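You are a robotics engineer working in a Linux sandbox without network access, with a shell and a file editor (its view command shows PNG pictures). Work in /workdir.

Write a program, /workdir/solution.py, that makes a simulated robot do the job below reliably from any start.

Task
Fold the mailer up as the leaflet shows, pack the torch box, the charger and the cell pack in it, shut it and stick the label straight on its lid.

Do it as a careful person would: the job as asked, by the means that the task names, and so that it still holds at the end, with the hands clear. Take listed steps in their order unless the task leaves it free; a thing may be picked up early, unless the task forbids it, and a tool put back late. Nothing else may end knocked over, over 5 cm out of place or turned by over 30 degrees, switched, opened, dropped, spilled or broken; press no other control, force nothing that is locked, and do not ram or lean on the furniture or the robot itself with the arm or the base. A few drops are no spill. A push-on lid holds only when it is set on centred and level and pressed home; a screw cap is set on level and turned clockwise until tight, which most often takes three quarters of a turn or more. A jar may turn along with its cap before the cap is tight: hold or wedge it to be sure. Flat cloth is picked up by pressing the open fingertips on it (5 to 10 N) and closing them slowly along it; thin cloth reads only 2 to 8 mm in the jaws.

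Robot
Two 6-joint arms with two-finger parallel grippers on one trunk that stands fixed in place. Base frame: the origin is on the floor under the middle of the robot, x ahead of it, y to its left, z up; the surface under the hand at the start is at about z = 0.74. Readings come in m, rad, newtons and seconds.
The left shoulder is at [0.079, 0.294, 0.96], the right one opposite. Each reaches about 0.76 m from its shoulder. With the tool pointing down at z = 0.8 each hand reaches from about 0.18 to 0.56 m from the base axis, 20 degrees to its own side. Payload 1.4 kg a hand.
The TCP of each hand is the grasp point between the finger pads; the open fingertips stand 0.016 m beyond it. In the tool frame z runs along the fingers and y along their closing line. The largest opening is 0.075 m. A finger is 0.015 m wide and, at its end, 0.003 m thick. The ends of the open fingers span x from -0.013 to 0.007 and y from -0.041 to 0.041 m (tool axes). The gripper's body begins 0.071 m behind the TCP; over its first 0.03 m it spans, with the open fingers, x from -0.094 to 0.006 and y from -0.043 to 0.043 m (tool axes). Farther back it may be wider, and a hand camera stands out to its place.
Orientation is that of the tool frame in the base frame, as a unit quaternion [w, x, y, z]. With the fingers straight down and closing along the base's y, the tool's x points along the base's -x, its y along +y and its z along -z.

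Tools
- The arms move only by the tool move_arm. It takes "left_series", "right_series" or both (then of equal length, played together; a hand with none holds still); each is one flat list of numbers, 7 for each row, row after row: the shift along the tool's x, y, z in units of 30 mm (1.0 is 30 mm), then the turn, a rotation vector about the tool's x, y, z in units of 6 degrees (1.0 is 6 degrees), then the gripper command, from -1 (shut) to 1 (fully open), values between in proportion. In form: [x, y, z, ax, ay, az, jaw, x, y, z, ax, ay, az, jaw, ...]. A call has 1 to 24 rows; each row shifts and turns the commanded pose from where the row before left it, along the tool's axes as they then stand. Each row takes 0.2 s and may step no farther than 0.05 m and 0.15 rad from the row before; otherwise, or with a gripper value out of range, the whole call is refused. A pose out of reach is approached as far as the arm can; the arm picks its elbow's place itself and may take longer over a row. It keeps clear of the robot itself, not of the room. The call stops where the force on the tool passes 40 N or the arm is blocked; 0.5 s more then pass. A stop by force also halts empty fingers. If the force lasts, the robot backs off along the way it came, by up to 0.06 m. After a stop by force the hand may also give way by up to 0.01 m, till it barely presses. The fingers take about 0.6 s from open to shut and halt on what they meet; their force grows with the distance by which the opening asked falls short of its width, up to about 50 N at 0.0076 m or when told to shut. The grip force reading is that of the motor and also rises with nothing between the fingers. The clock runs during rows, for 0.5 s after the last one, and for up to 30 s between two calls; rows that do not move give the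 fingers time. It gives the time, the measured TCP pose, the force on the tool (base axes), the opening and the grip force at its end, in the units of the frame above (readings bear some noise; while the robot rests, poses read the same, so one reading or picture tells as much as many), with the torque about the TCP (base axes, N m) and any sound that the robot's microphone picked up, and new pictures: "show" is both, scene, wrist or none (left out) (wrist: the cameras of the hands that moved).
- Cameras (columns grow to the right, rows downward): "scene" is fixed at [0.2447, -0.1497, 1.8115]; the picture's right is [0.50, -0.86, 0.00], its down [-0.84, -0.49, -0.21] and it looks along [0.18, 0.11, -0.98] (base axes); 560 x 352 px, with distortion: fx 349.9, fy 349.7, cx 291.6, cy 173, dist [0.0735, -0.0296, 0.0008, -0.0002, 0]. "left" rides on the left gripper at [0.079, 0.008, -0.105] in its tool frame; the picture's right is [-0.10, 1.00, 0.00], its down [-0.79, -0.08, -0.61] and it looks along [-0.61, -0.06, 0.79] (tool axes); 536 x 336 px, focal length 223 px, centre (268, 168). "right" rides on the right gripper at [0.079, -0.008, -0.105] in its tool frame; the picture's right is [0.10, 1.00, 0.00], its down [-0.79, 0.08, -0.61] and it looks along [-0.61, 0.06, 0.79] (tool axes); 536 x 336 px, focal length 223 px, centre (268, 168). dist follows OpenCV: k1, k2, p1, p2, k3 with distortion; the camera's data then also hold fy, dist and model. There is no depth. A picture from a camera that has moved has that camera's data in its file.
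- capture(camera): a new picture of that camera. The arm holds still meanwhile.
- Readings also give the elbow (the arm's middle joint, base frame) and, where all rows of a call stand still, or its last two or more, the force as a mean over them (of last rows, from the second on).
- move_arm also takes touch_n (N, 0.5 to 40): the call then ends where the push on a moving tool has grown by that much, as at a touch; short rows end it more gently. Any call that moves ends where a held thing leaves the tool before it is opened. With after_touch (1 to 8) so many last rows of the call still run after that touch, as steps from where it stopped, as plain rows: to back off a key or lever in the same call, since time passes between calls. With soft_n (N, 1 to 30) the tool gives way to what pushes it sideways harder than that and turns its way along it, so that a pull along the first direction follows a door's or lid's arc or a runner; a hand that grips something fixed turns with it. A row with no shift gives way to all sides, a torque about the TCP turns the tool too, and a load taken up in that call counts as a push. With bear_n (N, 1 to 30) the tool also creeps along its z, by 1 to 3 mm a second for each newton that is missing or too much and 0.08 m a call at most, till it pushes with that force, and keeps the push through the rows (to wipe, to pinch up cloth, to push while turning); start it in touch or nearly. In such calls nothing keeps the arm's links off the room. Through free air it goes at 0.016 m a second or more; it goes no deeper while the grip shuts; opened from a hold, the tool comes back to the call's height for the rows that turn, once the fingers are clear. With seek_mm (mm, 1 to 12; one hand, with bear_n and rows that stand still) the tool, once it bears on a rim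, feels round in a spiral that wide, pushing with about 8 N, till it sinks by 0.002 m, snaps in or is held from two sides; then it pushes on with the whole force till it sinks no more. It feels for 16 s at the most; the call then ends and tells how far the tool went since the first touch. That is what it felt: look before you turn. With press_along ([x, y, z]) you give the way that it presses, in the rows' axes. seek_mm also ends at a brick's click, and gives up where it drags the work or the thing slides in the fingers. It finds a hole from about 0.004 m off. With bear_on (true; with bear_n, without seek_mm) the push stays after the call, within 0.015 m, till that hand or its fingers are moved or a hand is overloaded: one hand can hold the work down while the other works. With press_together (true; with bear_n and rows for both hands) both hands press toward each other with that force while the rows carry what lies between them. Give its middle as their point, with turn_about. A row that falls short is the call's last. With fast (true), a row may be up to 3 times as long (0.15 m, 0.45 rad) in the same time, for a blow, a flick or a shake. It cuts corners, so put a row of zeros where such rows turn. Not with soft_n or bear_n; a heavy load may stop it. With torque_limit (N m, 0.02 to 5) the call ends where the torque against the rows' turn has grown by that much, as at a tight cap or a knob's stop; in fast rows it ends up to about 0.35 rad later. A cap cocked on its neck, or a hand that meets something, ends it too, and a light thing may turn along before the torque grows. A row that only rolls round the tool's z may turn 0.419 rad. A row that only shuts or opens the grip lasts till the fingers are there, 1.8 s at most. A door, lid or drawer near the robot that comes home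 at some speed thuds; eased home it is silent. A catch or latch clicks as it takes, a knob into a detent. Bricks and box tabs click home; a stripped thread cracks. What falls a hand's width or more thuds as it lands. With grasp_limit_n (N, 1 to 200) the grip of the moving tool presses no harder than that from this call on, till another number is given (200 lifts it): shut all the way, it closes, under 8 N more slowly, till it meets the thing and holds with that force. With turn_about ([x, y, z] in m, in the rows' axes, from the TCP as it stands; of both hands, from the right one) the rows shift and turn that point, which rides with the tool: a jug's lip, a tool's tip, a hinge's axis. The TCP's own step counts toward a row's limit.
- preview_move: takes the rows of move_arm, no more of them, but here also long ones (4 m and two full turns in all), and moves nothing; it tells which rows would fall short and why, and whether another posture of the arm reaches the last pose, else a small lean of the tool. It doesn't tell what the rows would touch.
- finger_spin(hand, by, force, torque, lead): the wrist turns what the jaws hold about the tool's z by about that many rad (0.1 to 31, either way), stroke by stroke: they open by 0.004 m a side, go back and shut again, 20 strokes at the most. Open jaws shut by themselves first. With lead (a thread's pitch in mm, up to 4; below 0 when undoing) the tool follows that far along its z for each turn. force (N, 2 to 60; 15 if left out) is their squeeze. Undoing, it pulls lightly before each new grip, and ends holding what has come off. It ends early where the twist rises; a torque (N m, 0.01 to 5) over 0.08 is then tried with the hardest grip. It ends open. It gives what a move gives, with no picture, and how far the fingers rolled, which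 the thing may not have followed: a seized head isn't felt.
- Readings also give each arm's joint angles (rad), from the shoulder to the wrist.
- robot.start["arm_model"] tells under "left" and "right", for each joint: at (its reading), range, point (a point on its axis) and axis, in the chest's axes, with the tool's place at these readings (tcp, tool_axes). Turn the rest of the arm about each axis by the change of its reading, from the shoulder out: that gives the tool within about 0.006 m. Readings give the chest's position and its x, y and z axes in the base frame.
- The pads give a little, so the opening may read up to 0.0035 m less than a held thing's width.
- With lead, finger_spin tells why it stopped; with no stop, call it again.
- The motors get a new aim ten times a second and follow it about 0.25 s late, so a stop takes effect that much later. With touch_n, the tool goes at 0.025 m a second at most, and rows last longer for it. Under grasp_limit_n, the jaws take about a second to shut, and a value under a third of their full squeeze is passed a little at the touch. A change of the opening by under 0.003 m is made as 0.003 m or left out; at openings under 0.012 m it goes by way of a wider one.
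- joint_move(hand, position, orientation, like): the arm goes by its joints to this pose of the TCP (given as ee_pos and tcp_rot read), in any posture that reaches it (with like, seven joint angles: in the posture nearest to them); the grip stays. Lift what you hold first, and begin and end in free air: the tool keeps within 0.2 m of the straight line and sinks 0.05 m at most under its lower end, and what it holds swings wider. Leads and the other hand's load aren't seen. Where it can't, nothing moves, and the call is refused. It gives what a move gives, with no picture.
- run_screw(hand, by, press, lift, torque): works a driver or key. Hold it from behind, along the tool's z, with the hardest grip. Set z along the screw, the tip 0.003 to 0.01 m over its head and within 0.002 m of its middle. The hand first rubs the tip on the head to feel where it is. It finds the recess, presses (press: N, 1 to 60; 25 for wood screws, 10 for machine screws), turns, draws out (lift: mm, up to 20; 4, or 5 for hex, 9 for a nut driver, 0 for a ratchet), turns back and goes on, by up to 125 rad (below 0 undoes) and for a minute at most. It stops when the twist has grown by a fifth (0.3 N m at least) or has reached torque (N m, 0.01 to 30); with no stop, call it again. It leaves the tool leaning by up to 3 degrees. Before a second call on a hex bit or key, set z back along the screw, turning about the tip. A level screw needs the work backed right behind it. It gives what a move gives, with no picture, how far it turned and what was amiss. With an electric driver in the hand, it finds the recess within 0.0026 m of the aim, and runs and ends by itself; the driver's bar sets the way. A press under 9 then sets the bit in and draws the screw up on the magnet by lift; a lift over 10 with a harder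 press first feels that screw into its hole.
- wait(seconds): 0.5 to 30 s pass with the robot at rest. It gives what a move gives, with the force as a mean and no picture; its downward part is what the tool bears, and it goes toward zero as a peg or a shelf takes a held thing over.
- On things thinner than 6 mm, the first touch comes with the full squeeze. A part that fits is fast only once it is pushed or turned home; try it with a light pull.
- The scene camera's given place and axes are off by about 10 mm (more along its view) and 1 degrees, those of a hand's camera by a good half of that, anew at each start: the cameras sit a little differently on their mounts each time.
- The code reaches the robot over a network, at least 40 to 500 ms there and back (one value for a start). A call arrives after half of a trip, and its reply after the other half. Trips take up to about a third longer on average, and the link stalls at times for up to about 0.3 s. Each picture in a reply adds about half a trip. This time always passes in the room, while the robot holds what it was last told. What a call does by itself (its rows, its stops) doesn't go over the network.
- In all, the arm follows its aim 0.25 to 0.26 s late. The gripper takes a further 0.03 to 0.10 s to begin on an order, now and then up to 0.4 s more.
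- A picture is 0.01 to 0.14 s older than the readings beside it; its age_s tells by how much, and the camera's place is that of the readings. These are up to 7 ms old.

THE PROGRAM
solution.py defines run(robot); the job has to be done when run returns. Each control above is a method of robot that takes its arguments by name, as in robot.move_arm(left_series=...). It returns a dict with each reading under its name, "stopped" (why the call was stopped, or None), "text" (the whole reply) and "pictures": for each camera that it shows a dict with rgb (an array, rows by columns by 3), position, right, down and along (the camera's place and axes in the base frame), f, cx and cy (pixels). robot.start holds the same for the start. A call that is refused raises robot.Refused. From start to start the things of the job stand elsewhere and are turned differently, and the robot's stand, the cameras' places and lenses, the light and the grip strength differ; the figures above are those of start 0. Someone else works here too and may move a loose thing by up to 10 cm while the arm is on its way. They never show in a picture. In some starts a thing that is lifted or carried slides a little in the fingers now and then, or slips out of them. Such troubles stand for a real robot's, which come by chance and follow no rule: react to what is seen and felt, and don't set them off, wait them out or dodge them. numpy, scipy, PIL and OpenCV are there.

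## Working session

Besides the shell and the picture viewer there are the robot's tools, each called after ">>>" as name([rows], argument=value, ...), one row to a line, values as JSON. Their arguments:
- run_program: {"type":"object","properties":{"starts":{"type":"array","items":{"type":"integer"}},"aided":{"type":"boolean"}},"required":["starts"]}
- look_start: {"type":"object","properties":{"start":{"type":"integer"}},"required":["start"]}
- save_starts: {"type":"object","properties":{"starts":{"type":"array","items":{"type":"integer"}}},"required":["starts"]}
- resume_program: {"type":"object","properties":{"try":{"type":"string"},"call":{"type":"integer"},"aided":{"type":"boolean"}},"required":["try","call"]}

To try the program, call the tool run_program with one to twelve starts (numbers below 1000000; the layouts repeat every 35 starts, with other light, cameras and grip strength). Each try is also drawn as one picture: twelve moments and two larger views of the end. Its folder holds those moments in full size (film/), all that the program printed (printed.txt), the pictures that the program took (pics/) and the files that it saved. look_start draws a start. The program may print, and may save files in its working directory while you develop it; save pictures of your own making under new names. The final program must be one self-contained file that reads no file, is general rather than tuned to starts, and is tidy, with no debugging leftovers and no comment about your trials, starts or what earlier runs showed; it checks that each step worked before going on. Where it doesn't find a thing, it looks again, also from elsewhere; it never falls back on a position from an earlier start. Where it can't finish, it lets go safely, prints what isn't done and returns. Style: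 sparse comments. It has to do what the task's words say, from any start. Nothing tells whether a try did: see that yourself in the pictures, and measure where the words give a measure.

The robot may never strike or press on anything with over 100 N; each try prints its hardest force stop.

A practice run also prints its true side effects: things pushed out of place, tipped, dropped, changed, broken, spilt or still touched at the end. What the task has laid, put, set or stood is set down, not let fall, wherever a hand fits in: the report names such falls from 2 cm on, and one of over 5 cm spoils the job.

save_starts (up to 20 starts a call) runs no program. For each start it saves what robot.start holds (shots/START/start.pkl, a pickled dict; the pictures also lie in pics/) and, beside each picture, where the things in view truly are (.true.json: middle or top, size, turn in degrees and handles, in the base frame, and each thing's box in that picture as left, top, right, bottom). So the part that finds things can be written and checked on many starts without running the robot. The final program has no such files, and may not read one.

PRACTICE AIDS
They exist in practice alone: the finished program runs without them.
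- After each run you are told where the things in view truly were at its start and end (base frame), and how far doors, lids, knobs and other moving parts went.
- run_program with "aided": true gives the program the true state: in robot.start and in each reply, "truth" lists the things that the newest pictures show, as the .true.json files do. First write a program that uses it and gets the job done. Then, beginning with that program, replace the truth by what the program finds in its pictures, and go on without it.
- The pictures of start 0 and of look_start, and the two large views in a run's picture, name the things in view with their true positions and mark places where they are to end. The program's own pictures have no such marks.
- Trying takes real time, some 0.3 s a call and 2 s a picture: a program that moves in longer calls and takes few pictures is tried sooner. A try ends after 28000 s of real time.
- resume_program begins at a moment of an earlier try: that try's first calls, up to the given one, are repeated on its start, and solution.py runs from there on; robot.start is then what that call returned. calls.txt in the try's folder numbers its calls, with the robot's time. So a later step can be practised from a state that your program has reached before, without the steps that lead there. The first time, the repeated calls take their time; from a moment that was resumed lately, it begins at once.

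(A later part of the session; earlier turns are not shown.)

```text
truly, at the start (base frame, m): mailer middle [0.306, 0.085, 0.741], turned -89.0 degrees; torch box middle [0.36, 0.394, 0.753], turned -136.0 degrees; mailer inside top [0.31, 0.085, 0.743], turned -89.0 degrees; charger middle [0.475, 0.293, 0.751], turned -142.0 degrees; cell pack middle [0.406, -0.118, 0.752], turned 115.0 degrees; label middle [0.318, -0.386, 0.815], turned -84.0 degrees; label feeder middle [0.353, -0.382, 0.777], turned -84.0 degrees; mailer left outer wall middle [0.303, 0.215, 0.741], turned to 0.0 degrees (shut 90.0, open 0.0); mailer left wall top middle [0.303, 0.25, 0.741], turned to 0.0 degrees (shut 90.0, open 0.0); mailer left front ear middle [0.212, 0.206, 0.741], turned to -0.0 degrees (shut 90.0, open 0.0); mailer front wall middle [0.213, 0.084, 0.741], turned to 0.0 degrees (shut 90.0, open 0.0); mailer left back ear middle [0.395, 0.209, 0.741], turned to 0.0 degrees (shut 90.0, open 0.0); mailer left inner wall middle [0.302, 0.284, 0.741], turned to 0.0 degrees (shut 90.0, open 0.0); mailer back wall middle [0.399, 0.087, 0.741], turned to -0.0 degrees (shut 90.0, open 0.0); mailer left lid wing middle [0.489, 0.199, 0.741], turned to 0.0 degrees (shut 90.0, open 0.0); mailer right outer wall middle [0.308, -0.045, 0.741], turned to 0.0 degrees (shut 90.0, open 0.0)
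truly, at the end (base frame, m): label middle [0.405, 0.031, 0.804], turned -90.0 degrees; label feeder middle [0.353, -0.382, 0.777], turned -84.0 degrees; black lead middle [0.324, 0.545, 0.743]; black plug middle [0.436, 0.517, 0.746], turned -90.0 degrees; mailer left wall top middle [0.404, 0.123, 0.805], turned to 85.5 degrees (shut 90.0, open 0.0); mailer left outer wall middle [0.404, 0.127, 0.773], turned to 89.6 degrees (shut 90.0, open 0.0); mailer left inner wall middle [0.404, 0.119, 0.774], turned to 93.8 degrees (shut 90.0, open 0.0); mailer left lid wing middle [0.404, 0.113, 0.779], turned to 95.2 degrees (shut 90.0, open 0.0); black plug middle [0.436, 0.573, 0.746], turned -90.0 degrees; mailer right wall top middle [0.401, -0.067, 0.805], turned to 87.8 degrees (shut 90.0, open 0.0); mailer right outer wall middle [0.401, -0.07, 0.773], turned to 89.6 degrees (shut 90.0, open 0.0); mailer right lid wing middle [0.402, -0.057, 0.779], turned to 95.3 degrees (shut 90.0, open 0.0); green plug middle [0.436, 0.632, 0.746], turned -90.0 degrees; mailer lid middle [0.403, 0.028, 0.802], turned to 91.1 degrees (shut 90.0, open 0.0); mailer front wall middle [0.341, 0.029, 0.773], turned to 89.3 degrees (shut 90.0, open 0.0); mailer back wall middle [0.464, 0.027, 0.773], turned to 91.1 degrees (shut 90.0, open 0.0)
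truly, parts that move: mailer left outer wall turns from 90 (shut) to 0 (open) degrees: 0 at the start, 0 to 92.7 on the way, 89.6 at the end; mailer left wall top turns from 90 (shut) to 0 (open) degrees: 0 at the start, 0 to 86.6 on the way, 85.5 at the end; mailer left front ear turns from 90 (shut) to 0 (open) degrees: -0 at the start, -0 to 170.8 on the way, 89.5 at the end; mailer front wall turns from 90 (shut) to 0 (open) degrees: 0 at the start, 0 to 124.7 on the way, 89.3 at the end; mailer left back ear turns from 90 (shut) to 0 (open) degrees: 0 at the start, -1.9 to 172 on the way, 89.5 at the end; mailer left inner wall turns from 90 (shut) to 0 (open) degrees: 0 at the start, 0 to 121.9 on the way, 93.8 at the end; mailer back wall turns from 90 (shut) to 0 (open) degrees: -0 at the start, -0 to 135.7 on the way, 91.1 at the end; mailer left lid wing turns from 90 (shut) to 0 (open) degrees: 0 at the start, -2.4 to 172 on the way, 95.2 at the end

start 46: the program ran to its end; ended at 1209 s after 636 calls; force stops 0; side effects: none; picture: runs/120_start46/film.png
truly, at the start (base frame, m): mailer middle [0.429, 0.041, 0.741], turned -9.0 degrees; torch box middle [0.506, 0.418, 0.753], turned -31.0 degrees; mailer inside top [0.43, 0.045, 0.743], turned -9.0 degrees; charger middle [0.261, 0.222, 0.751], turned -99.0 degrees; cell pack middle [0.256, -0.198, 0.752], turned -74.0 degrees; label middle [0.375, -0.282, 0.815], turned -53.0 degrees; mailer left back ear middle [0.324, 0.152, 0.741], turned to 0.0 degrees (shut 90.0, open 0.0); mailer left front ear middle [0.294, -0.029, 0.741], turned to -0.0 degrees (shut 90.0, open 0.0); mailer left lid wing middle [0.351, 0.242, 0.741], turned to 0.0 degrees (shut 90.0, open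 0.0); mailer front wall middle [0.414, -0.05, 0.741], turned to 0.0 degrees (shut 90.0, open 0.0); mailer back wall middle [0.445, 0.133, 0.741], turned to -0.0 degrees (shut 90.0, open 0.0); mailer lid middle [0.46, 0.223, 0.741], turned to -0.0 degrees (shut 90.0, open 0.0); mailer left outer wall middle [0.301, 0.063, 0.741], turned to 0.0 degrees (shut 90.0, open 0.0); mailer left wall top middle [0.267, 0.068, 0.741], turned to 0.0 degrees (shut 90.0, open 0.0); label feeder middle [0.403, -0.261, 0.777], turned -53.0 degrees; mailer left inner wall middle [0.233, 0.074, 0.741], turned to 0.0 degrees (shut 90.0, open 0.0)
truly, at the end (base frame, m): label middle [0.413, 0.038, 0.804], turned -91.0 degrees; label feeder middle [0.403, -0.261, 0.777], turned -53.0 degrees; mailer left wall top middle [0.412, 0.135, 0.805], turned to 88.0 degrees (shut 90.0, open 0.0); mailer left outer wall middle [0.412, 0.138, 0.773], turned to 89.6 degrees (shut 90.0, open 0.0); mailer left inner wall middle [0.412, 0.131, 0.774], turned to 91.3 degrees (shut 90.0, open 0.0); mailer left lid wing middle [0.412, 0.125, 0.779], turned to 94.3 degrees (shut 90.0, open 0.0); mailer right wall top middle [0.406, -0.055, 0.805], turned to 89.4 degrees (shut 90.0, open 0.0); black lead middle [0.324, 0.645, 0.743]; black plug middle [0.436, 0.617, 0.746], turned -90.0 degrees; mailer right outer wall middle [0.406, -0.059, 0.773], turned to 89.6 degrees (shut 90.0, open 0.0); mailer right inner wall middle [0.406, -0.051, 0.774], turned to 89.9 degrees (shut 90.0, open 0.0); mailer right lid wing middle [0.407, -0.045, 0.779], turned to 95.2 degrees (shut 90.0, open 0.0); mailer front wall middle [0.347, 0.042, 0.773], turned to 89.3 degrees (shut 90.0, open 0.0); mailer lid middle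 [0.409, 0.04, 0.802], turned to 91.2 degrees (shut 90.0, open 0.0); mailer tuck flap middle [0.35, 0.042, 0.772], turned to 88.4 degrees (shut 90.0, open 0.0); black plug middle [0.436, 0.673, 0.746], turned -90.0 degrees
truly, parts that move: mailer left back ear turns from 90 (shut) to 0 (open) degrees: 0 at the start, -3 to 172 on the way, 89.6 at the end; mailer left front ear turns from 90 (shut) to 0 (open) degrees: -0 at the start, -0 to 172 on the way, 89.5 at the end; mailer left lid wing turns from 90 (shut) to 0 (open) degrees: 0 at the start, -3.7 to 172 on the way, 94.3 at the end; mailer front wall turns from 90 (shut) to 0 (open) degrees: 0 at the start, 0 to 124.1 on the way, 89.3 at the end; mailer back wall turns from 90 (shut) to 0 (open) degrees: -0 at the start, -0 to 136.4 on the way, 91.1 at the end; mailer lid turns from 90 (shut) to 0 (open) degrees: -0 at the start, -22 to 91.3 on the way, 91.2 at the end; mailer left outer wall turns from 90 (shut) to 0 (open) degrees: 0 at the start, 0 to 90.4 on the way, 89.6 at the end; mailer left wall top turns from 90 (shut) to 0 (open) degrees: 0 at the start, 0 to 92.1 on the way, 88 at the end

start 49: the program ran to its end; ended at 1050 s after 568 calls; force stops 0; side effects: none; picture: runs/120_start49/film.png
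truly, at the start (base frame, m): mailer middle [0.439, 0.128, 0.741], turned -116.0 degrees; torch box middle [0.403, 0.392, 0.753], turned 126.0 degrees; mailer inside top [0.442, 0.126, 0.743], turned -116.0 degrees; charger middle [0.535, 0.434, 0.751], turned -81.0 degrees; cell pack middle [0.34, -0.338, 0.752], turned 174.0 degrees; label middle [0.472, -0.31, 0.815], turned -77.0 degrees; mailer right inner wall middle [0.35, -0.051, 0.741], turned to 0.0 degrees (shut 90.0, open 0.0); mailer left front ear middle [0.411, 0.278, 0.741], turned to -0.0 degrees (shut 90.0, open 0.0); mailer right wall top middle [0.366, -0.02, 0.741], turned to 0.0 degrees (shut 90.0, open 0.0); mailer front wall middle [0.356, 0.169, 0.741], turned to 0.0 degrees (shut 90.0, open 0.0); mailer right outer wall middle [0.381, 0.011, 0.741], turned to 0.0 degrees (shut 90.0, open 0.0); mailer right front ear middle [0.302, 0.059, 0.741], turned to -0.0 degrees (shut 90.0, open 0.0); mailer right back ear middle [0.467, -0.023, 0.741], turned to 0.0 degrees (shut 90.0, open 0.0); mailer left outer wall middle [0.496, 0.244, 0.741], turned to 0.0 degrees (shut 90.0, open 0.0); mailer left wall top middle [0.512, 0.275, 0.741], turned to 0.0 degrees (shut 90.0, open 0.0); mailer left inner wall middle [0.527, 0.306, 0.741], turned to 0.0 degrees (shut 90.0, open 0.0)
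truly, at the end (base frame, m): label middle [0.393, 0.045, 0.804], turned -87.0 degrees; label feeder middle [0.506, -0.302, 0.777], turned -77.0 degrees; mailer left wall top middle [0.39, 0.144, 0.805], turned to 89.4 degrees (shut 90.0, open 0.0); mailer left outer wall middle [0.39, 0.147, 0.773], turned to 89.6 degrees (shut 90.0, open 0.0); mailer left inner wall middle [0.39, 0.14, 0.774], turned to 89.9 degrees (shut 90.0, open 0.0); mailer left lid wing middle [0.391, 0.134, 0.779], turned to 92.7 degrees (shut 90.0, open 0.0); black lead middle [0.374, 0.595, 0.743]; mailer right wall top middle [0.397, -0.047, 0.805], turned to 88.0 degrees (shut 90.0, open 0.0); black plug middle [0.486, 0.567, 0.746], turned -90.0 degrees; mailer right outer wall middle [0.398, -0.05, 0.773], turned to 89.6 degrees (shut 90.0, open 0.0); mailer right inner wall middle [0.397, -0.043, 0.774], turned to 91.4 degrees (shut 90.0, open 0.0); mailer right lid wing middle [0.397, -0.037, 0.779], turned to 94.0 degrees (shut 90.0, open 0.0); mailer lid middle [0.394, 0.048, 0.802], turned to 91.2 degrees (shut 90.0, open 0.0); mailer front wall middle [0.332, 0.046, 0.773], turned to 89.4 degrees (shut 90.0, open 0.0); mailer tuck flap middle [0.335, 0.046, 0.772], turned to 88.4 degrees (shut 90.0, open 0.0); black plug middle [0.486, 0.623, 0.746], turned -90.0 degrees
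truly, parts that move: mailer right inner wall turns from 90 (shut) to 0 (open) degrees: 0 at the start, 0 to 107.9 on the way, 91.4 at the end; mailer left front ear turns from 90 (shut) to 0 (open) degrees: -0 at the start, -0 to 171.6 on the way, 89.6 at the end; mailer right wall top turns from 90 (shut) to 0 (open) degrees: 0 at the start, 0 to 99.4 on the way, 88 at the end; mailer front wall turns from 90 (shut) to 0 (open) degrees: 0 at the start, 0 to 124.6 on the way, 89.4 at the end; mailer right outer wall turns from 90 (shut) to 0 (open) degrees: 0 at the start, 0 to 90.4 on the way, 89.6 at the end; mailer right front ear turns from 90 (shut) to 0 (open) degrees: -0 at the start, -0 to 170.6 on the way, 89.6 at the end; mailer right back ear turns from 90 (shut) to 0 (open) degrees: 0 at the start, -3.5 to 172 on the way, 89.6 at the end; mailer left outer wall turns from 90 (shut) to 0 (open) degrees: 0 at the start, 0 to 90.4 on the way, 89.6 at the end

start 52: the program ran to its end; ended at 1064 s after 584 calls; force stops 0; side effects: none; picture: runs/120_start52/film.png
truly, at the start (base frame, m): mailer middle [0.375, 0.008, 0.741], turned -106.0 degrees; torch box middle [0.353, 0.31, 0.753], turned 34.0 degrees; mailer inside top [0.378, 0.007, 0.743], turned -106.0 degrees; charger middle [0.646, 0.305, 0.751], turned -141.0 degrees; cell pack middle [0.312, -0.443, 0.752], turned -22.0 degrees; label middle [0.475, -0.364, 0.815], turned -88.0 degrees; mailer right inner wall middle [0.32, -0.184, 0.741], turned to 0.0 degrees (shut 90.0, open 0.0); mailer right wall top middle [0.329, -0.151, 0.741], turned to 0.0 degrees (shut 90.0, open 0.0); mailer right outer wall middle [0.339, -0.117, 0.741], turned to 0.0 degrees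 (shut 90.0, open 0.0); mailer right back ear middle [0.429, -0.135, 0.741], turned to 0.0 degrees (shut 90.0, open 0.0); mailer right front ear middle [0.253, -0.085, 0.741], turned to -0.0 degrees (shut 90.0, open 0.0); mailer left front ear middle [0.32, 0.151, 0.741], turned to -0.0 degrees (shut 90.0, open 0.0); mailer front wall middle [0.285, 0.033, 0.741], turned to 0.0 degrees (shut 90.0, open 0.0); mailer right lid wing middle [0.522, -0.149, 0.741], turned to 0.0 degrees (shut 90.0, open 0.0); mailer left outer wall middle [0.41, 0.133, 0.741], turned to 0.0 degrees (shut 90.0, open 0.0); mailer left wall top middle [0.42, 0.166, 0.741], turned to 0.0 degrees (shut 90.0, open 0.0)
truly, at the end (base frame, m): label middle [0.386, 0.029, 0.804], turned -87.0 degrees; label feeder middle [0.51, -0.362, 0.777], turned -88.0 degrees; mailer left wall top middle [0.386, 0.127, 0.805], turned to 89.3 degrees (shut 90.0, open 0.0); black lead middle [0.374, 0.545, 0.743]; mailer left outer wall middle [0.386, 0.131, 0.773], turned to 89.6 degrees (shut 90.0, open 0.0); mailer left inner wall middle [0.386, 0.124, 0.774], turned to 90.0 degrees (shut 90.0, open 0.0); mailer left lid wing middle [0.387, 0.117, 0.779], turned to 94.4 degrees (shut 90.0, open 0.0); black plug middle [0.486, 0.517, 0.746], turned -90.0 degrees; mailer right wall top middle [0.388, -0.063, 0.805], turned to 87.7 degrees (shut 90.0, open 0.0); mailer right outer wall middle [0.388, -0.066, 0.773], turned to 89.6 degrees (shut 90.0, open 0.0); black plug middle [0.486, 0.573, 0.746], turned -90.0 degrees; mailer right inner wall middle [0.388, -0.059, 0.774], turned to 91.7 degrees (shut 90.0, open 0.0); mailer lid middle [0.387, 0.032, 0.802], turned to 91.2 degrees (shut 90.0, open 0.0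); mailer front wall middle [0.325, 0.032, 0.773], turned to 89.3 degrees (shut 90.0, open 0.0); green plug middle [0.486, 0.632, 0.746], turned -90.0 degrees; mailer back wall middle [0.448, 0.033, 0.773], turned to 91.0 degrees (shut 90.0, open 0.0)
truly, parts that move: mailer right inner wall turns from 90 (shut) to 0 (open) degrees: 0 at the start, 0 to 102.8 on the way, 91.7 at the end; mailer right wall top turns from 90 (shut) to 0 (open) degrees: 0 at the start, 0 to 99.5 on the way, 87.7 at the end; mailer right outer wall turns from 90 (shut) to 0 (open) degrees: 0 at the start, 0 to 90.4 on the way, 89.6 at the end; mailer right back ear turns from 90 (shut) to 0 (open) degrees: 0 at the start, -1.2 to 172 on the way, 89.6 at the end; mailer right front ear turns from 90 (shut) to 0 (open) degrees: -0 at the start, -0 to 172 on the way, 89.5 at the end; mailer left front ear turns from 90 (shut) to 0 (open) degrees: -0 at the start, -0 to 170.2 on the way, 89.5 at the end; mailer front wall turns from 90 (shut) to 0 (open) degrees: 0 at the start, 0 to 124.2 on the way, 89.3 at the end; mailer right lid wing turns from 90 (shut) to 0 (open) degrees: 0 at the start, -0.8 to 172 on the way, 95.2 at the end

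start 56: the program ran to its end; ended at 1104 s after 631 calls; force stops 0; side effects: none; picture: runs/120_start56/film.png
truly, at the start (base frame, m): mailer middle [0.473, -0.128, 0.741], turned -32.0 degrees; torch box middle [0.411, 0.169, 0.753], turned -30.0 degrees; mailer inside top [0.475, -0.125, 0.743], turned -32.0 degrees; charger middle [0.525, 0.283, 0.751], turned -117.0 degrees; cell pack middle [0.376, -0.33, 0.752], turned 97.0 degrees; label middle [0.557, -0.385, 0.815], turned -63.0 degrees; black lead middle [0.374, 0.545, 0.743]; black plug middle [0.486, 0.517, 0.746], turned -90.0 degrees; black plug middle [0.486, 0.573, 0.746], turned -90.0 degrees; green plug middle [0.486, 0.632, 0.746], turned -90.0 degrees; mailer left lid wing middle [0.476, 0.088, 0.741], turned to 0.0 degrees (shut 90.0, open 0.0)
truly, at the end (base frame, m): label middle [0.413, 0.01, 0.804], turned -86.0 degrees; black lead middle [0.374, 0.545, 0.743]; mailer left wall top middle [0.405, 0.107, 0.805], turned to 81.9 degrees (shut 90.0, open 0.0); black plug middle [0.486, 0.517, 0.746], turned -90.0 degrees; mailer left outer wall middle [0.405, 0.11, 0.773], turned to 89.6 degrees (shut 90.0, open 0.0); mailer left inner wall middle [0.405, 0.103, 0.774], turned to 97.4 degrees (shut 90.0, open 0.0); label feeder middle [0.589, -0.369, 0.777], turned -63.0 degrees; mailer right wall top middle [0.416, -0.083, 0.805], turned to 88.7 degrees (shut 90.0, open 0.0); black plug middle [0.486, 0.573, 0.746], turned -90.0 degrees; mailer right outer wall middle [0.416, -0.086, 0.773], turned to 89.6 degrees (shut 90.0, open 0.0); mailer right inner wall middle [0.416, -0.079, 0.774], turned to 90.7 degrees (shut 90.0, open 0.0); mailer right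 lid wing middle [0.416, -0.073, 0.779], turned to 94.1 degrees (shut 90.0, open 0.0); mailer lid middle [0.411, 0.012, 0.802], turned to 91.1 degrees (shut 90.0, open 0.0); green plug middle [0.486, 0.632, 0.746], turned -90.0 degrees; mailer front wall middle [0.349, 0.008, 0.773], turned to 89.3 degrees (shut 90.0, open 0.0); mailer back wall middle [0.471, 0.016, 0.773], turned to 91.1 degrees (shut 90.0, open 0.0)
truly, parts that move: mailer left lid wing turns from 90 (shut) to 0 (open) degrees: 0 at the start, -2.3 to 172 on the way, 93.2 at the end; mailer left back ear turns from 90 (shut) to 0 (open) degrees: 0 at the start, -4.1 to 172 on the way, 89.6 at the end; mailer left inner wall turns from 90 (shut) to 0 (open) degrees: 0 at the start, 0 to 119.2 on the way, 97.4 at the end; mailer front wall turns from 90 (shut) to 0 (open) degrees: 0 at the start, 0 to 124.1 on the way, 89.3 at the end; mailer left front ear turns from 90 (shut) to 0 (open) degrees: -0 at the start, -0 to 172 on the way, 89.6 at the end; mailer right front ear turns from 90 (shut) to 0 (open) degrees: -0 at the start, -0 to 171.4 on the way, 89.5 at the end; mailer left outer wall turns from 90 (shut) to 0 (open) degrees: 0 at the start, 0 to 91.8 on the way, 89.6 at the end; mailer right outer wall turns from 90 (shut) to 0 (open) degrees: 0 at the start, 0 to 90.4 on the way, 89.6 at the end

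start 60: the program ran to its end; ended at 1269 s after 608 calls; force stops 0; side effects: none; picture: runs/120_start60/film.png
truly, at the start (base frame, m): mailer middle [0.407, -0.08, 0.741], turned -115.0 degrees; torch box middle [0.319, 0.243, 0.753], turned -158.0 degrees; mailer inside top [0.41, -0.082, 0.743], turned -115.0 degrees; charger middle [0.519, 0.248, 0.751], turned 146.0 degrees; cell pack middle [0.353, -0.361, 0.752], turned 170.0 degrees; label middle [0.462, -0.406, 0.815], turned -101.0 degrees; mailer front wall middle [0.323, -0.04, 0.741], turned to 0.0 degrees (shut 90.0, open 0.0); mailer left front ear middle [0.377, 0.07, 0.741], turned to -0.0 degrees (shut 90.0, open 0.0); mailer right front ear middle [0.271, -0.151, 0.741], turned to -0.0 degrees (shut 90.0, open 0.0); mailer right outer wall middle [0.351, -0.197, 0.741], turned to 0.0 degrees (shut 90.0, open 0.0); mailer right wall top middle [0.336, -0.229, 0.741], turned to 0.0 degrees (shut 90.0, open 0.0); mailer right inner wall middle [0.321, -0.26, 0.741], turned to 0.0 degrees (shut 90.0, open 0.0); mailer left outer wall middle [0.463, 0.038, 0.741], turned to 0.0 degrees (shut 90.0, open 0.0); mailer left wall top middle [0.478, 0.069, 0.741], turned to 0.0 degrees (shut 90.0, open 0.0); mailer right back ear middle [0.437, -0.23, 0.741], turned to 0.0 degrees (shut 90.0, open 0.0); mailer left inner wall middle [0.492, 0.1, 0.741], turned to 0.0 degrees (shut 90.0, open 0.0)
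truly, at the end (base frame, m): label middle [0.416, 0.008, 0.804], turned -92.0 degrees; black lead middle [0.374, 0.495, 0.743]; label feeder middle [0.497, -0.413, 0.777], turned -101.0 degrees; black plug middle [0.486, 0.467, 0.746], turned -90.0 degrees; mailer left wall top middle [0.421, 0.109, 0.805], turned to 88.0 degrees (shut 90.0, open 0.0); black plug middle [0.486, 0.523, 0.746], turned -90.0 degrees; mailer left outer wall middle [0.421, 0.112, 0.773], turned to 89.6 degrees (shut 90.0, open 0.0); mailer left inner wall middle [0.421, 0.105, 0.774], turned to 91.4 degrees (shut 90.0, open 0.0); mailer left lid wing middle [0.421, 0.099, 0.779], turned to 95.4 degrees (shut 90.0, open 0.0); mailer right wall top middle [0.414, -0.081, 0.805], turned to 88.0 degrees (shut 90.0, open 0.0); mailer right outer wall middle [0.414, -0.085, 0.773], turned to 89.6 degrees (shut 90.0, open 0.0); green plug middle [0.486, 0.582, 0.746], turned -90.0 degrees; mailer right inner wall middle [0.414, -0.077, 0.774], turned to 91.3 degrees (shut 90.0, open 0.0); mailer right lid wing middle [0.415, -0.071, 0.779], turned to 95.1 degrees (shut 90.0, open 0.0); mailer front wall middle [0.355, 0.016, 0.773], turned to 89.2 degrees (shut 90.0, open 0.0); mailer lid middle [0.418, 0.014, 0.802], turned to 91.0 degrees (shut 90.0, open 0.0)
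truly, parts that move: mailer front wall turns from 90 (shut) to 0 (open) degrees: 0 at the start, 0 to 124 on the way, 89.2 at the end; mailer left front ear turns from 90 (shut) to 0 (open) degrees: -0 at the start, -0 to 169.6 on the way, 89.5 at the end; mailer right front ear turns from 90 (shut) to 0 (open) degrees: -0 at the start, -0 to 172 on the way, 89.5 at the end; mailer right outer wall turns from 90 (shut) to 0 (open) degrees: 0 at the start, 0 to 90.4 on the way, 89.6 at the end; mailer right wall top turns from 90 (shut) to 0 (open) degrees: 0 at the start, 0 to 99.4 on the way, 88 at the end; mailer right inner wall turns from 90 (shut) to 0 (open) degrees: 0 at the start, 0 to 106.4 on the way, 91.3 at the end; mailer left outer wall turns from 90 (shut) to 0 (open) degrees: 0 at the start, 0 to 90.4 on the way, 89.6 at the end; mailer left wall top turns from 90 (shut) to 0 (open) degrees: 0 at the start, 0 to 93.1 on the way, 88 at the end

start 66: the program ran to its end; ended at 1032 s after 729 calls; force stops 1, the hardest at 42 N; side effects: none; picture: runs/120_start66/film.png
truly, at the start (base frame, m): mailer middle [0.265, 0.117, 0.741], turned -83.0 degrees; torch box middle [0.315, 0.471, 0.753], turned -140.0 degrees; mailer inside top [0.269, 0.117, 0.743], turned -83.0 degrees; charger middle [0.402, 0.433, 0.751], turned 151.0 degrees; cell pack middle [0.234, -0.168, 0.752], turned 101.0 degrees; label middle [0.363, -0.217, 0.815], turned -53.0 degrees; mailer right outer wall middle [0.282, -0.012, 0.741], turned to 0.0 degrees (shut 90.0, open 0.0); mailer right wall top middle [0.286, -0.047, 0.741], turned to 0.0 degrees (shut 90.0, open 0.0); mailer right inner wall middle [0.29, -0.081, 0.741], turned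 to 0.0 degrees (shut 90.0, open 0.0); mailer right front ear middle [0.19, -0.016, 0.741], turned to -0.0 degrees (shut 90.0, open 0.0); mailer right back ear middle [0.372, 0.007, 0.741], turned to 0.0 degrees (shut 90.0, open 0.0); mailer left back ear middle [0.341, 0.25, 0.741], turned to 0.0 degrees (shut 90.0, open 0.0); mailer left inner wall middle [0.24, 0.314, 0.741], turned to 0.0 degrees (shut 90.0, open 0.0); mailer left wall top middle [0.244, 0.28, 0.741], turned to 0.0 degrees (shut 90.0, open 0.0); mailer left lid wing middle [0.435, 0.249, 0.741], turned to 0.0 degrees (shut 90.0, open 0.0); mailer left outer wall middle [0.249, 0.246, 0.741], turned to 0.0 degrees (shut 90.0, open 0.0)
truly, at the end (base frame, m): mailer middle [0.217, 0.04, 0.742], turned -75.0 degrees; torch box middle [0.316, 0.551, 0.753], turned 134.0 degrees; mailer inside top [0.221, 0.041, 0.743], turned -75.0 degrees; charger middle [0.415, 0.541, 0.751], turned 123.0 degrees; cell pack middle [0.316, -0.341, 0.752], turned 46.0 degrees; label middle [0.363, -0.217, 0.815], turned -53.0 degrees; label feeder middle [0.392, -0.196, 0.777], turned -53.0 degrees; mailer left lid wing middle [0.354, 0.192, 0.799], turned to 7.6 degrees (shut 90.0, open 0.0); mailer left back ear middle [0.265, 0.176, 0.768], turned to 32.2 degrees (shut 90.0, open 0.0); mailer right inner wall middle [0.27, -0.152, 0.742], turned to 0.0 degrees (shut 90.0, open 0.0); mailer left inner wall middle [0.165, 0.233, 0.742], turned to 0.1 degrees (shut 90.0, open 0.0); mailer left wall top middle [0.174, 0.199, 0.742], turned to 0.1 degrees (shut 90.0, open 0.0); mailer right wall top middle [0.261, -0.119, 0.742], turned to -0.2 degrees (shut 90.0, open 0.0); mailer left outer wall middle [0.183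, 0.166, 0.742], turned to -0.0 degrees (shut 90.0, open 0.0); mailer tuck flap middle [0.459, 0.106, 0.834], turned to 0.0 degrees (shut 90.0, open 0.0); mailer right outer wall middle [0.252, -0.085, 0.742], turned to 0.1 degrees (shut 90.0, open 0.0)
truly, parts that move: mailer right outer wall turns from 90 (shut) to 0 (open) degrees: 0 at the start, 0 to 1.3 on the way, 0.1 at the end; mailer right wall top turns from 90 (shut) to 0 (open) degrees: 0 at the start, -0.2 to 0.3 on the way, -0.2 at the end; mailer right inner wall turns from 90 (shut) to 0 (open) degrees: 0 at the start, -0.1 to 0.1 on the way, 0 at the end; mailer right front ear turns from 90 (shut) to 0 (open) degrees: -0 at the start, -0.1 to 1.3 on the way, 1.2 at the end; mailer right back ear turns from 90 (shut) to 0 (open) degrees: 0 at the start, -0.1 to 0.2 on the way, 0.2 at the end; mailer left back ear turns from 90 (shut) to 0 (open) degrees: 0 at the start, 0 to 64.6 on the way, 32.2 at the end; mailer left inner wall turns from 90 (shut) to 0 (open) degrees: 0 at the start, 0 to 0.1 on the way, 0.1 at the end; mailer left wall top turns from 90 (shut) to 0 (open) degrees: 0 at the start, 0 to 0.1 on the way, 0.1 at the end
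Stopped: could not fold up the back wall. Not done: fold up the mailer; pack the three items; shut the lid; stick the label straight on

start 69: the program ran to its end; ended at 1053 s after 581 calls; force stops 0; side effects: none; picture: runs/120_start69/film.png
truly, at the start (base frame, m): mailer middle [0.403, 0.088, 0.741], turned -77.0 degrees; torch box middle [0.482, 0.35, 0.753], turned 175.0 degrees; mailer inside top [0.407, 0.089, 0.743], turned -77.0 degrees; charger middle [0.337, 0.41, 0.751], turned 134.0 degrees; cell pack middle [0.34, -0.14, 0.752], turned -23.0 degrees; label middle [0.517, -0.201, 0.815], turned -118.0 degrees; mailer right front ear middle [0.341, -0.052, 0.741], turned to -0.0 degrees (shut 90.0, open 0.0); mailer left wall top middle [0.366, 0.249, 0.741], turned to 0.0 degrees (shut 90.0, open 0.0); mailer left outer wall middle [0.374, 0.215, 0.741], turned to 0.0 degrees (shut 90.0, open 0.0); mailer left front ear middle [0.286, 0.187, 0.741], turned to -0.0 degrees (shut 90.0, open 0.0); mailer left inner wall middle [0.358, 0.282, 0.741], turned to 0.0 degrees (shut 90.0, open 0.0); mailer front wall middle [0.313, 0.067, 0.741], turned to 0.0 degrees (shut 90.0, open 0.0); mailer left back ear middle [0.465, 0.228, 0.741], turned to 0.0 degrees (shut 90.0, open 0.0); mailer right outer wall middle [0.432, -0.039, 0.741], turned to 0.0 degrees (shut 90.0, open 0.0); mailer right wall top middle [0.44, -0.073, 0.741], turned to 0.0 degrees (shut 90.0, open 0.0); mailer right inner wall middle [0.448, -0.106, 0.741], turned to 0.0 degrees (shut 90.0, open 0.0)
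truly, at the end (base frame, m): label middle [0.422, 0.064, 0.805], turned -89.0 degrees; mailer left wall top middle [0.41, 0.163, 0.805], turned to 87.9 degrees (shut 90.0, open 0.0); mailer left outer wall middle [0.41, 0.166, 0.773], turned to 89.6 degrees (shut 90.0, open 0.0); mailer left inner wall middle [0.41, 0.159, 0.774], turned to 91.5 degrees (shut 90.0, open 0.0); mailer left lid wing middle [0.411, 0.153, 0.779], turned to 93.2 degrees (shut 90.0, open 0.0); label feeder middle [0.549, -0.218, 0.777], turned -118.0 degrees; mailer lid middle [0.411, 0.067, 0.802], turned to 91.1 degrees (shut 90.0, open 0.0); mailer front wall middle [0.349, 0.067, 0.773], turned to 89.3 degrees (shut 90.0, open 0.0); mailer tuck flap middle [0.352, 0.067, 0.772], turned to 88.5 degrees (shut 90.0, open 0.0); mailer back wall middle [0.472, 0.068, 0.773], turned to 91.1 degrees (shut 90.0, open 0.0); mailer right wall top middle [0.412, -0.028, 0.805], turned to 87.8 degrees (shut 90.0, open 0.0); mailer right outer wall middle [0.412, -0.031, 0.773], turned to 89.6 degrees (shut 90.0, open 0.0); mailer right inner wall middle [0.412, -0.024, 0.774], turned to 91.5 degrees (shut 90.0, open 0.0); mailer right lid wing middle [0.412, -0.018, 0.779], turned to 94.1 degrees (shut 90.0, open 0.0); black lead middle [0.374, 0.695, 0.743]; black plug middle [0.486, 0.667, 0.746], turned -90.0 degrees
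truly, parts that move: mailer right front ear turns from 90 (shut) to 0 (open) degrees: -0 at the start, -0 to 170 on the way, 89.5 at the end; mailer left wall top turns from 90 (shut) to 0 (open) degrees: 0 at the start, 0 to 99.5 on the way, 87.9 at the end; mailer left outer wall turns from 90 (shut) to 0 (open) degrees: 0 at the start, 0 to 90.4 on the way, 89.6 at the end; mailer left front ear turns from 90 (shut) to 0 (open) degrees: -0 at the start, -0 to 172 on the way, 89.5 at the end; mailer left inner wall turns from 90 (shut) to 0 (open) degrees: 0 at the start, 0 to 109.7 on the way, 91.5 at the end; mailer front wall turns from 90 (shut) to 0 (open) degrees: 0 at the start, 0 to 123.9 on the way, 89.3 at the end; mailer left back ear turns from 90 (shut) to 0 (open) degrees: 0 at the start, -1.6 to 172 on the way, 89.6 at the end; mailer right outer wall turns from 90 (shut) to 0 (open) degrees: 0 at the start, 0 to 90.4 on the way, 89.6 at the end

start 127: the program ran to its end; ended at 1120 s after 558 calls; force stops 0; side effects: none; picture: runs/120_start127/film.png
truly, at the start (base frame, m): mailer middle [0.443, 0.151, 0.741], turned -87.0 degrees; torch box middle [0.314, 0.396, 0.753], turned 9.0 degrees; mailer inside top [0.447, 0.151, 0.743], turned -87.0 degrees; charger middle [0.406, 0.528, 0.751], turned 101.0 degrees; cell pack middle [0.351, -0.099, 0.752], turned -84.0 degrees; label middle [0.591, -0.224, 0.815], turned -88.0 degrees; mailer left front ear middle [0.344, 0.267, 0.741], turned to -0.0 degrees (shut 90.0, open 0.0); mailer front wall middle [0.35, 0.145, 0.741], turned to 0.0 degrees (shut 90.0, open 0.0); mailer left outer wall middle [0.435, 0.281, 0.741], turned to 0.0 degrees (shut 90.0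, open 0.0); mailer left wall top middle [0.433, 0.315, 0.741], turned to 0.0 degrees (shut 90.0, open 0.0); mailer left inner wall middle [0.431, 0.35, 0.741], turned to 0.0 degrees (shut 90.0, open 0.0); mailer left back ear middle [0.527, 0.279, 0.741], turned to 0.0 degrees (shut 90.0, open 0.0); mailer right front ear middle [0.359, 0.023, 0.741], turned to -0.0 degrees (shut 90.0, open 0.0); mailer back wall middle [0.536, 0.157, 0.741], turned to -0.0 degrees (shut 90.0, open 0.0); mailer right outer wall middle [0.451, 0.021, 0.741], turned to 0.0 degrees (shut 90.0, open 0.0); label feeder middle [0.627, -0.222, 0.777], turned -88.0 degrees
truly, at the end (base frame, m): label middle [0.402, 0.02, 0.804], turned -92.0 degrees; mailer left wall top middle [0.401, 0.123, 0.805], turned to 89.5 degrees (shut 90.0, open 0.0); mailer left outer wall middle [0.401, 0.126, 0.773], turned to 89.6 degrees (shut 90.0, open 0.0); mailer left inner wall middle [0.4, 0.119, 0.774], turned to 89.8 degrees (shut 90.0, open 0.0); mailer left lid wing middle [0.401, 0.113, 0.779], turned to 94.2 degrees (shut 90.0, open 0.0); mailer right wall top middle [0.392, -0.068, 0.805], turned to 87.8 degrees (shut 90.0, open 0.0); mailer right outer wall middle [0.392, -0.071, 0.773], turned to 89.6 degrees (shut 90.0, open 0.0); mailer right inner wall middle [0.393, -0.064, 0.774], turned to 91.6 degrees (shut 90.0, open 0.0); mailer right lid wing middle [0.393, -0.058, 0.779], turned to 94.7 degrees (shut 90.0, open 0.0); mailer lid middle [0.397, 0.027, 0.802], turned to 91.3 degrees (shut 90.0, open 0.0); mailer front wall middle [0.335, 0.03, 0.773], turned to 89.5 degrees (shut 90.0, open 0.0); label feeder middle [0.627, -0.222, 0.777], turned -88.0 degrees; mailer back wall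 middle [0.458, 0.025, 0.773], turned to 90.9 degrees (shut 90.0, open 0.0); black lead middle [0.374, 0.695, 0.743]; black plug middle [0.486, 0.667, 0.746], turned -90.0 degrees
truly, parts that move: mailer left front ear turns from 90 (shut) to 0 (open) degrees: -0 at the start, -0 to 170.2 on the way, 89.5 at the end; mailer front wall turns from 90 (shut) to 0 (open) degrees: 0 at the start, 0 to 124.8 on the way, 89.5 at the end; mailer left outer wall turns from 90 (shut) to 0 (open) degrees: 0 at the start, 0 to 90.4 on the way, 89.6 at the end; mailer left wall top turns from 90 (shut) to 0 (open) degrees: 0 at the start, 0 to 96.6 on the way, 89.5 at the end; mailer left inner wall turns from 90 (shut) to 0 (open) degrees: 0 at the start, 0 to 108.5 on the way, 89.8 at the end; mailer left back ear turns from 90 (shut) to 0 (open) degrees: 0 at the start, -2.6 to 172 on the way, 89.6 at the end; mailer right front ear turns from 90 (shut) to 0 (open) degrees: -0 at the start, -0 to 172 on the way, 89.6 at the end; mailer back wall turns from 90 (shut) to 0 (open) degrees: -0 at the start, -0 to 136.2 on the way, 90.9 at the end
```

```bash
cd /workdir; for d in runs/120_*; do echo $d $(wc -c < $d/printed.txt) $(ls $d/film | wc -l) $(ls $d/pics | wc -l); done; ls runs/120_start35/film; ls runs/120_start35; grep -n -i "stop" runs/120_start66/calls.txt | head; head -5 runs/120_start66/calls.txt
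```

```text
runs/120_start127 0 12 352
runs/120_start35 0 12 340
runs/120_start37 0 12 428
runs/120_start40 0 12 370
runs/120_start43 0 12 394
runs/120_start46 0 12 400
runs/120_start49 0 12 378
runs/120_start52 0 12 364
runs/120_start56 0 12 374
runs/120_start60 0 12 376
runs/120_start66 136 12 350
runs/120_start69 0 12 366
00_0s.png
01_73s.png
02_207s.png
03_330s.png
04_455s.png
05_546s.png
06_694s.png
07_806s.png
08_877s.png
09_949s.png
10_1031s.png
11_1106s.png
calls.txt
film
film.png
pics
printed.txt
solution.py
1 1.5 s move_arm
2 4.8 s move_arm
3 4.9 s capture
4 10.8 s move_arm
5 11.0 s capture
```

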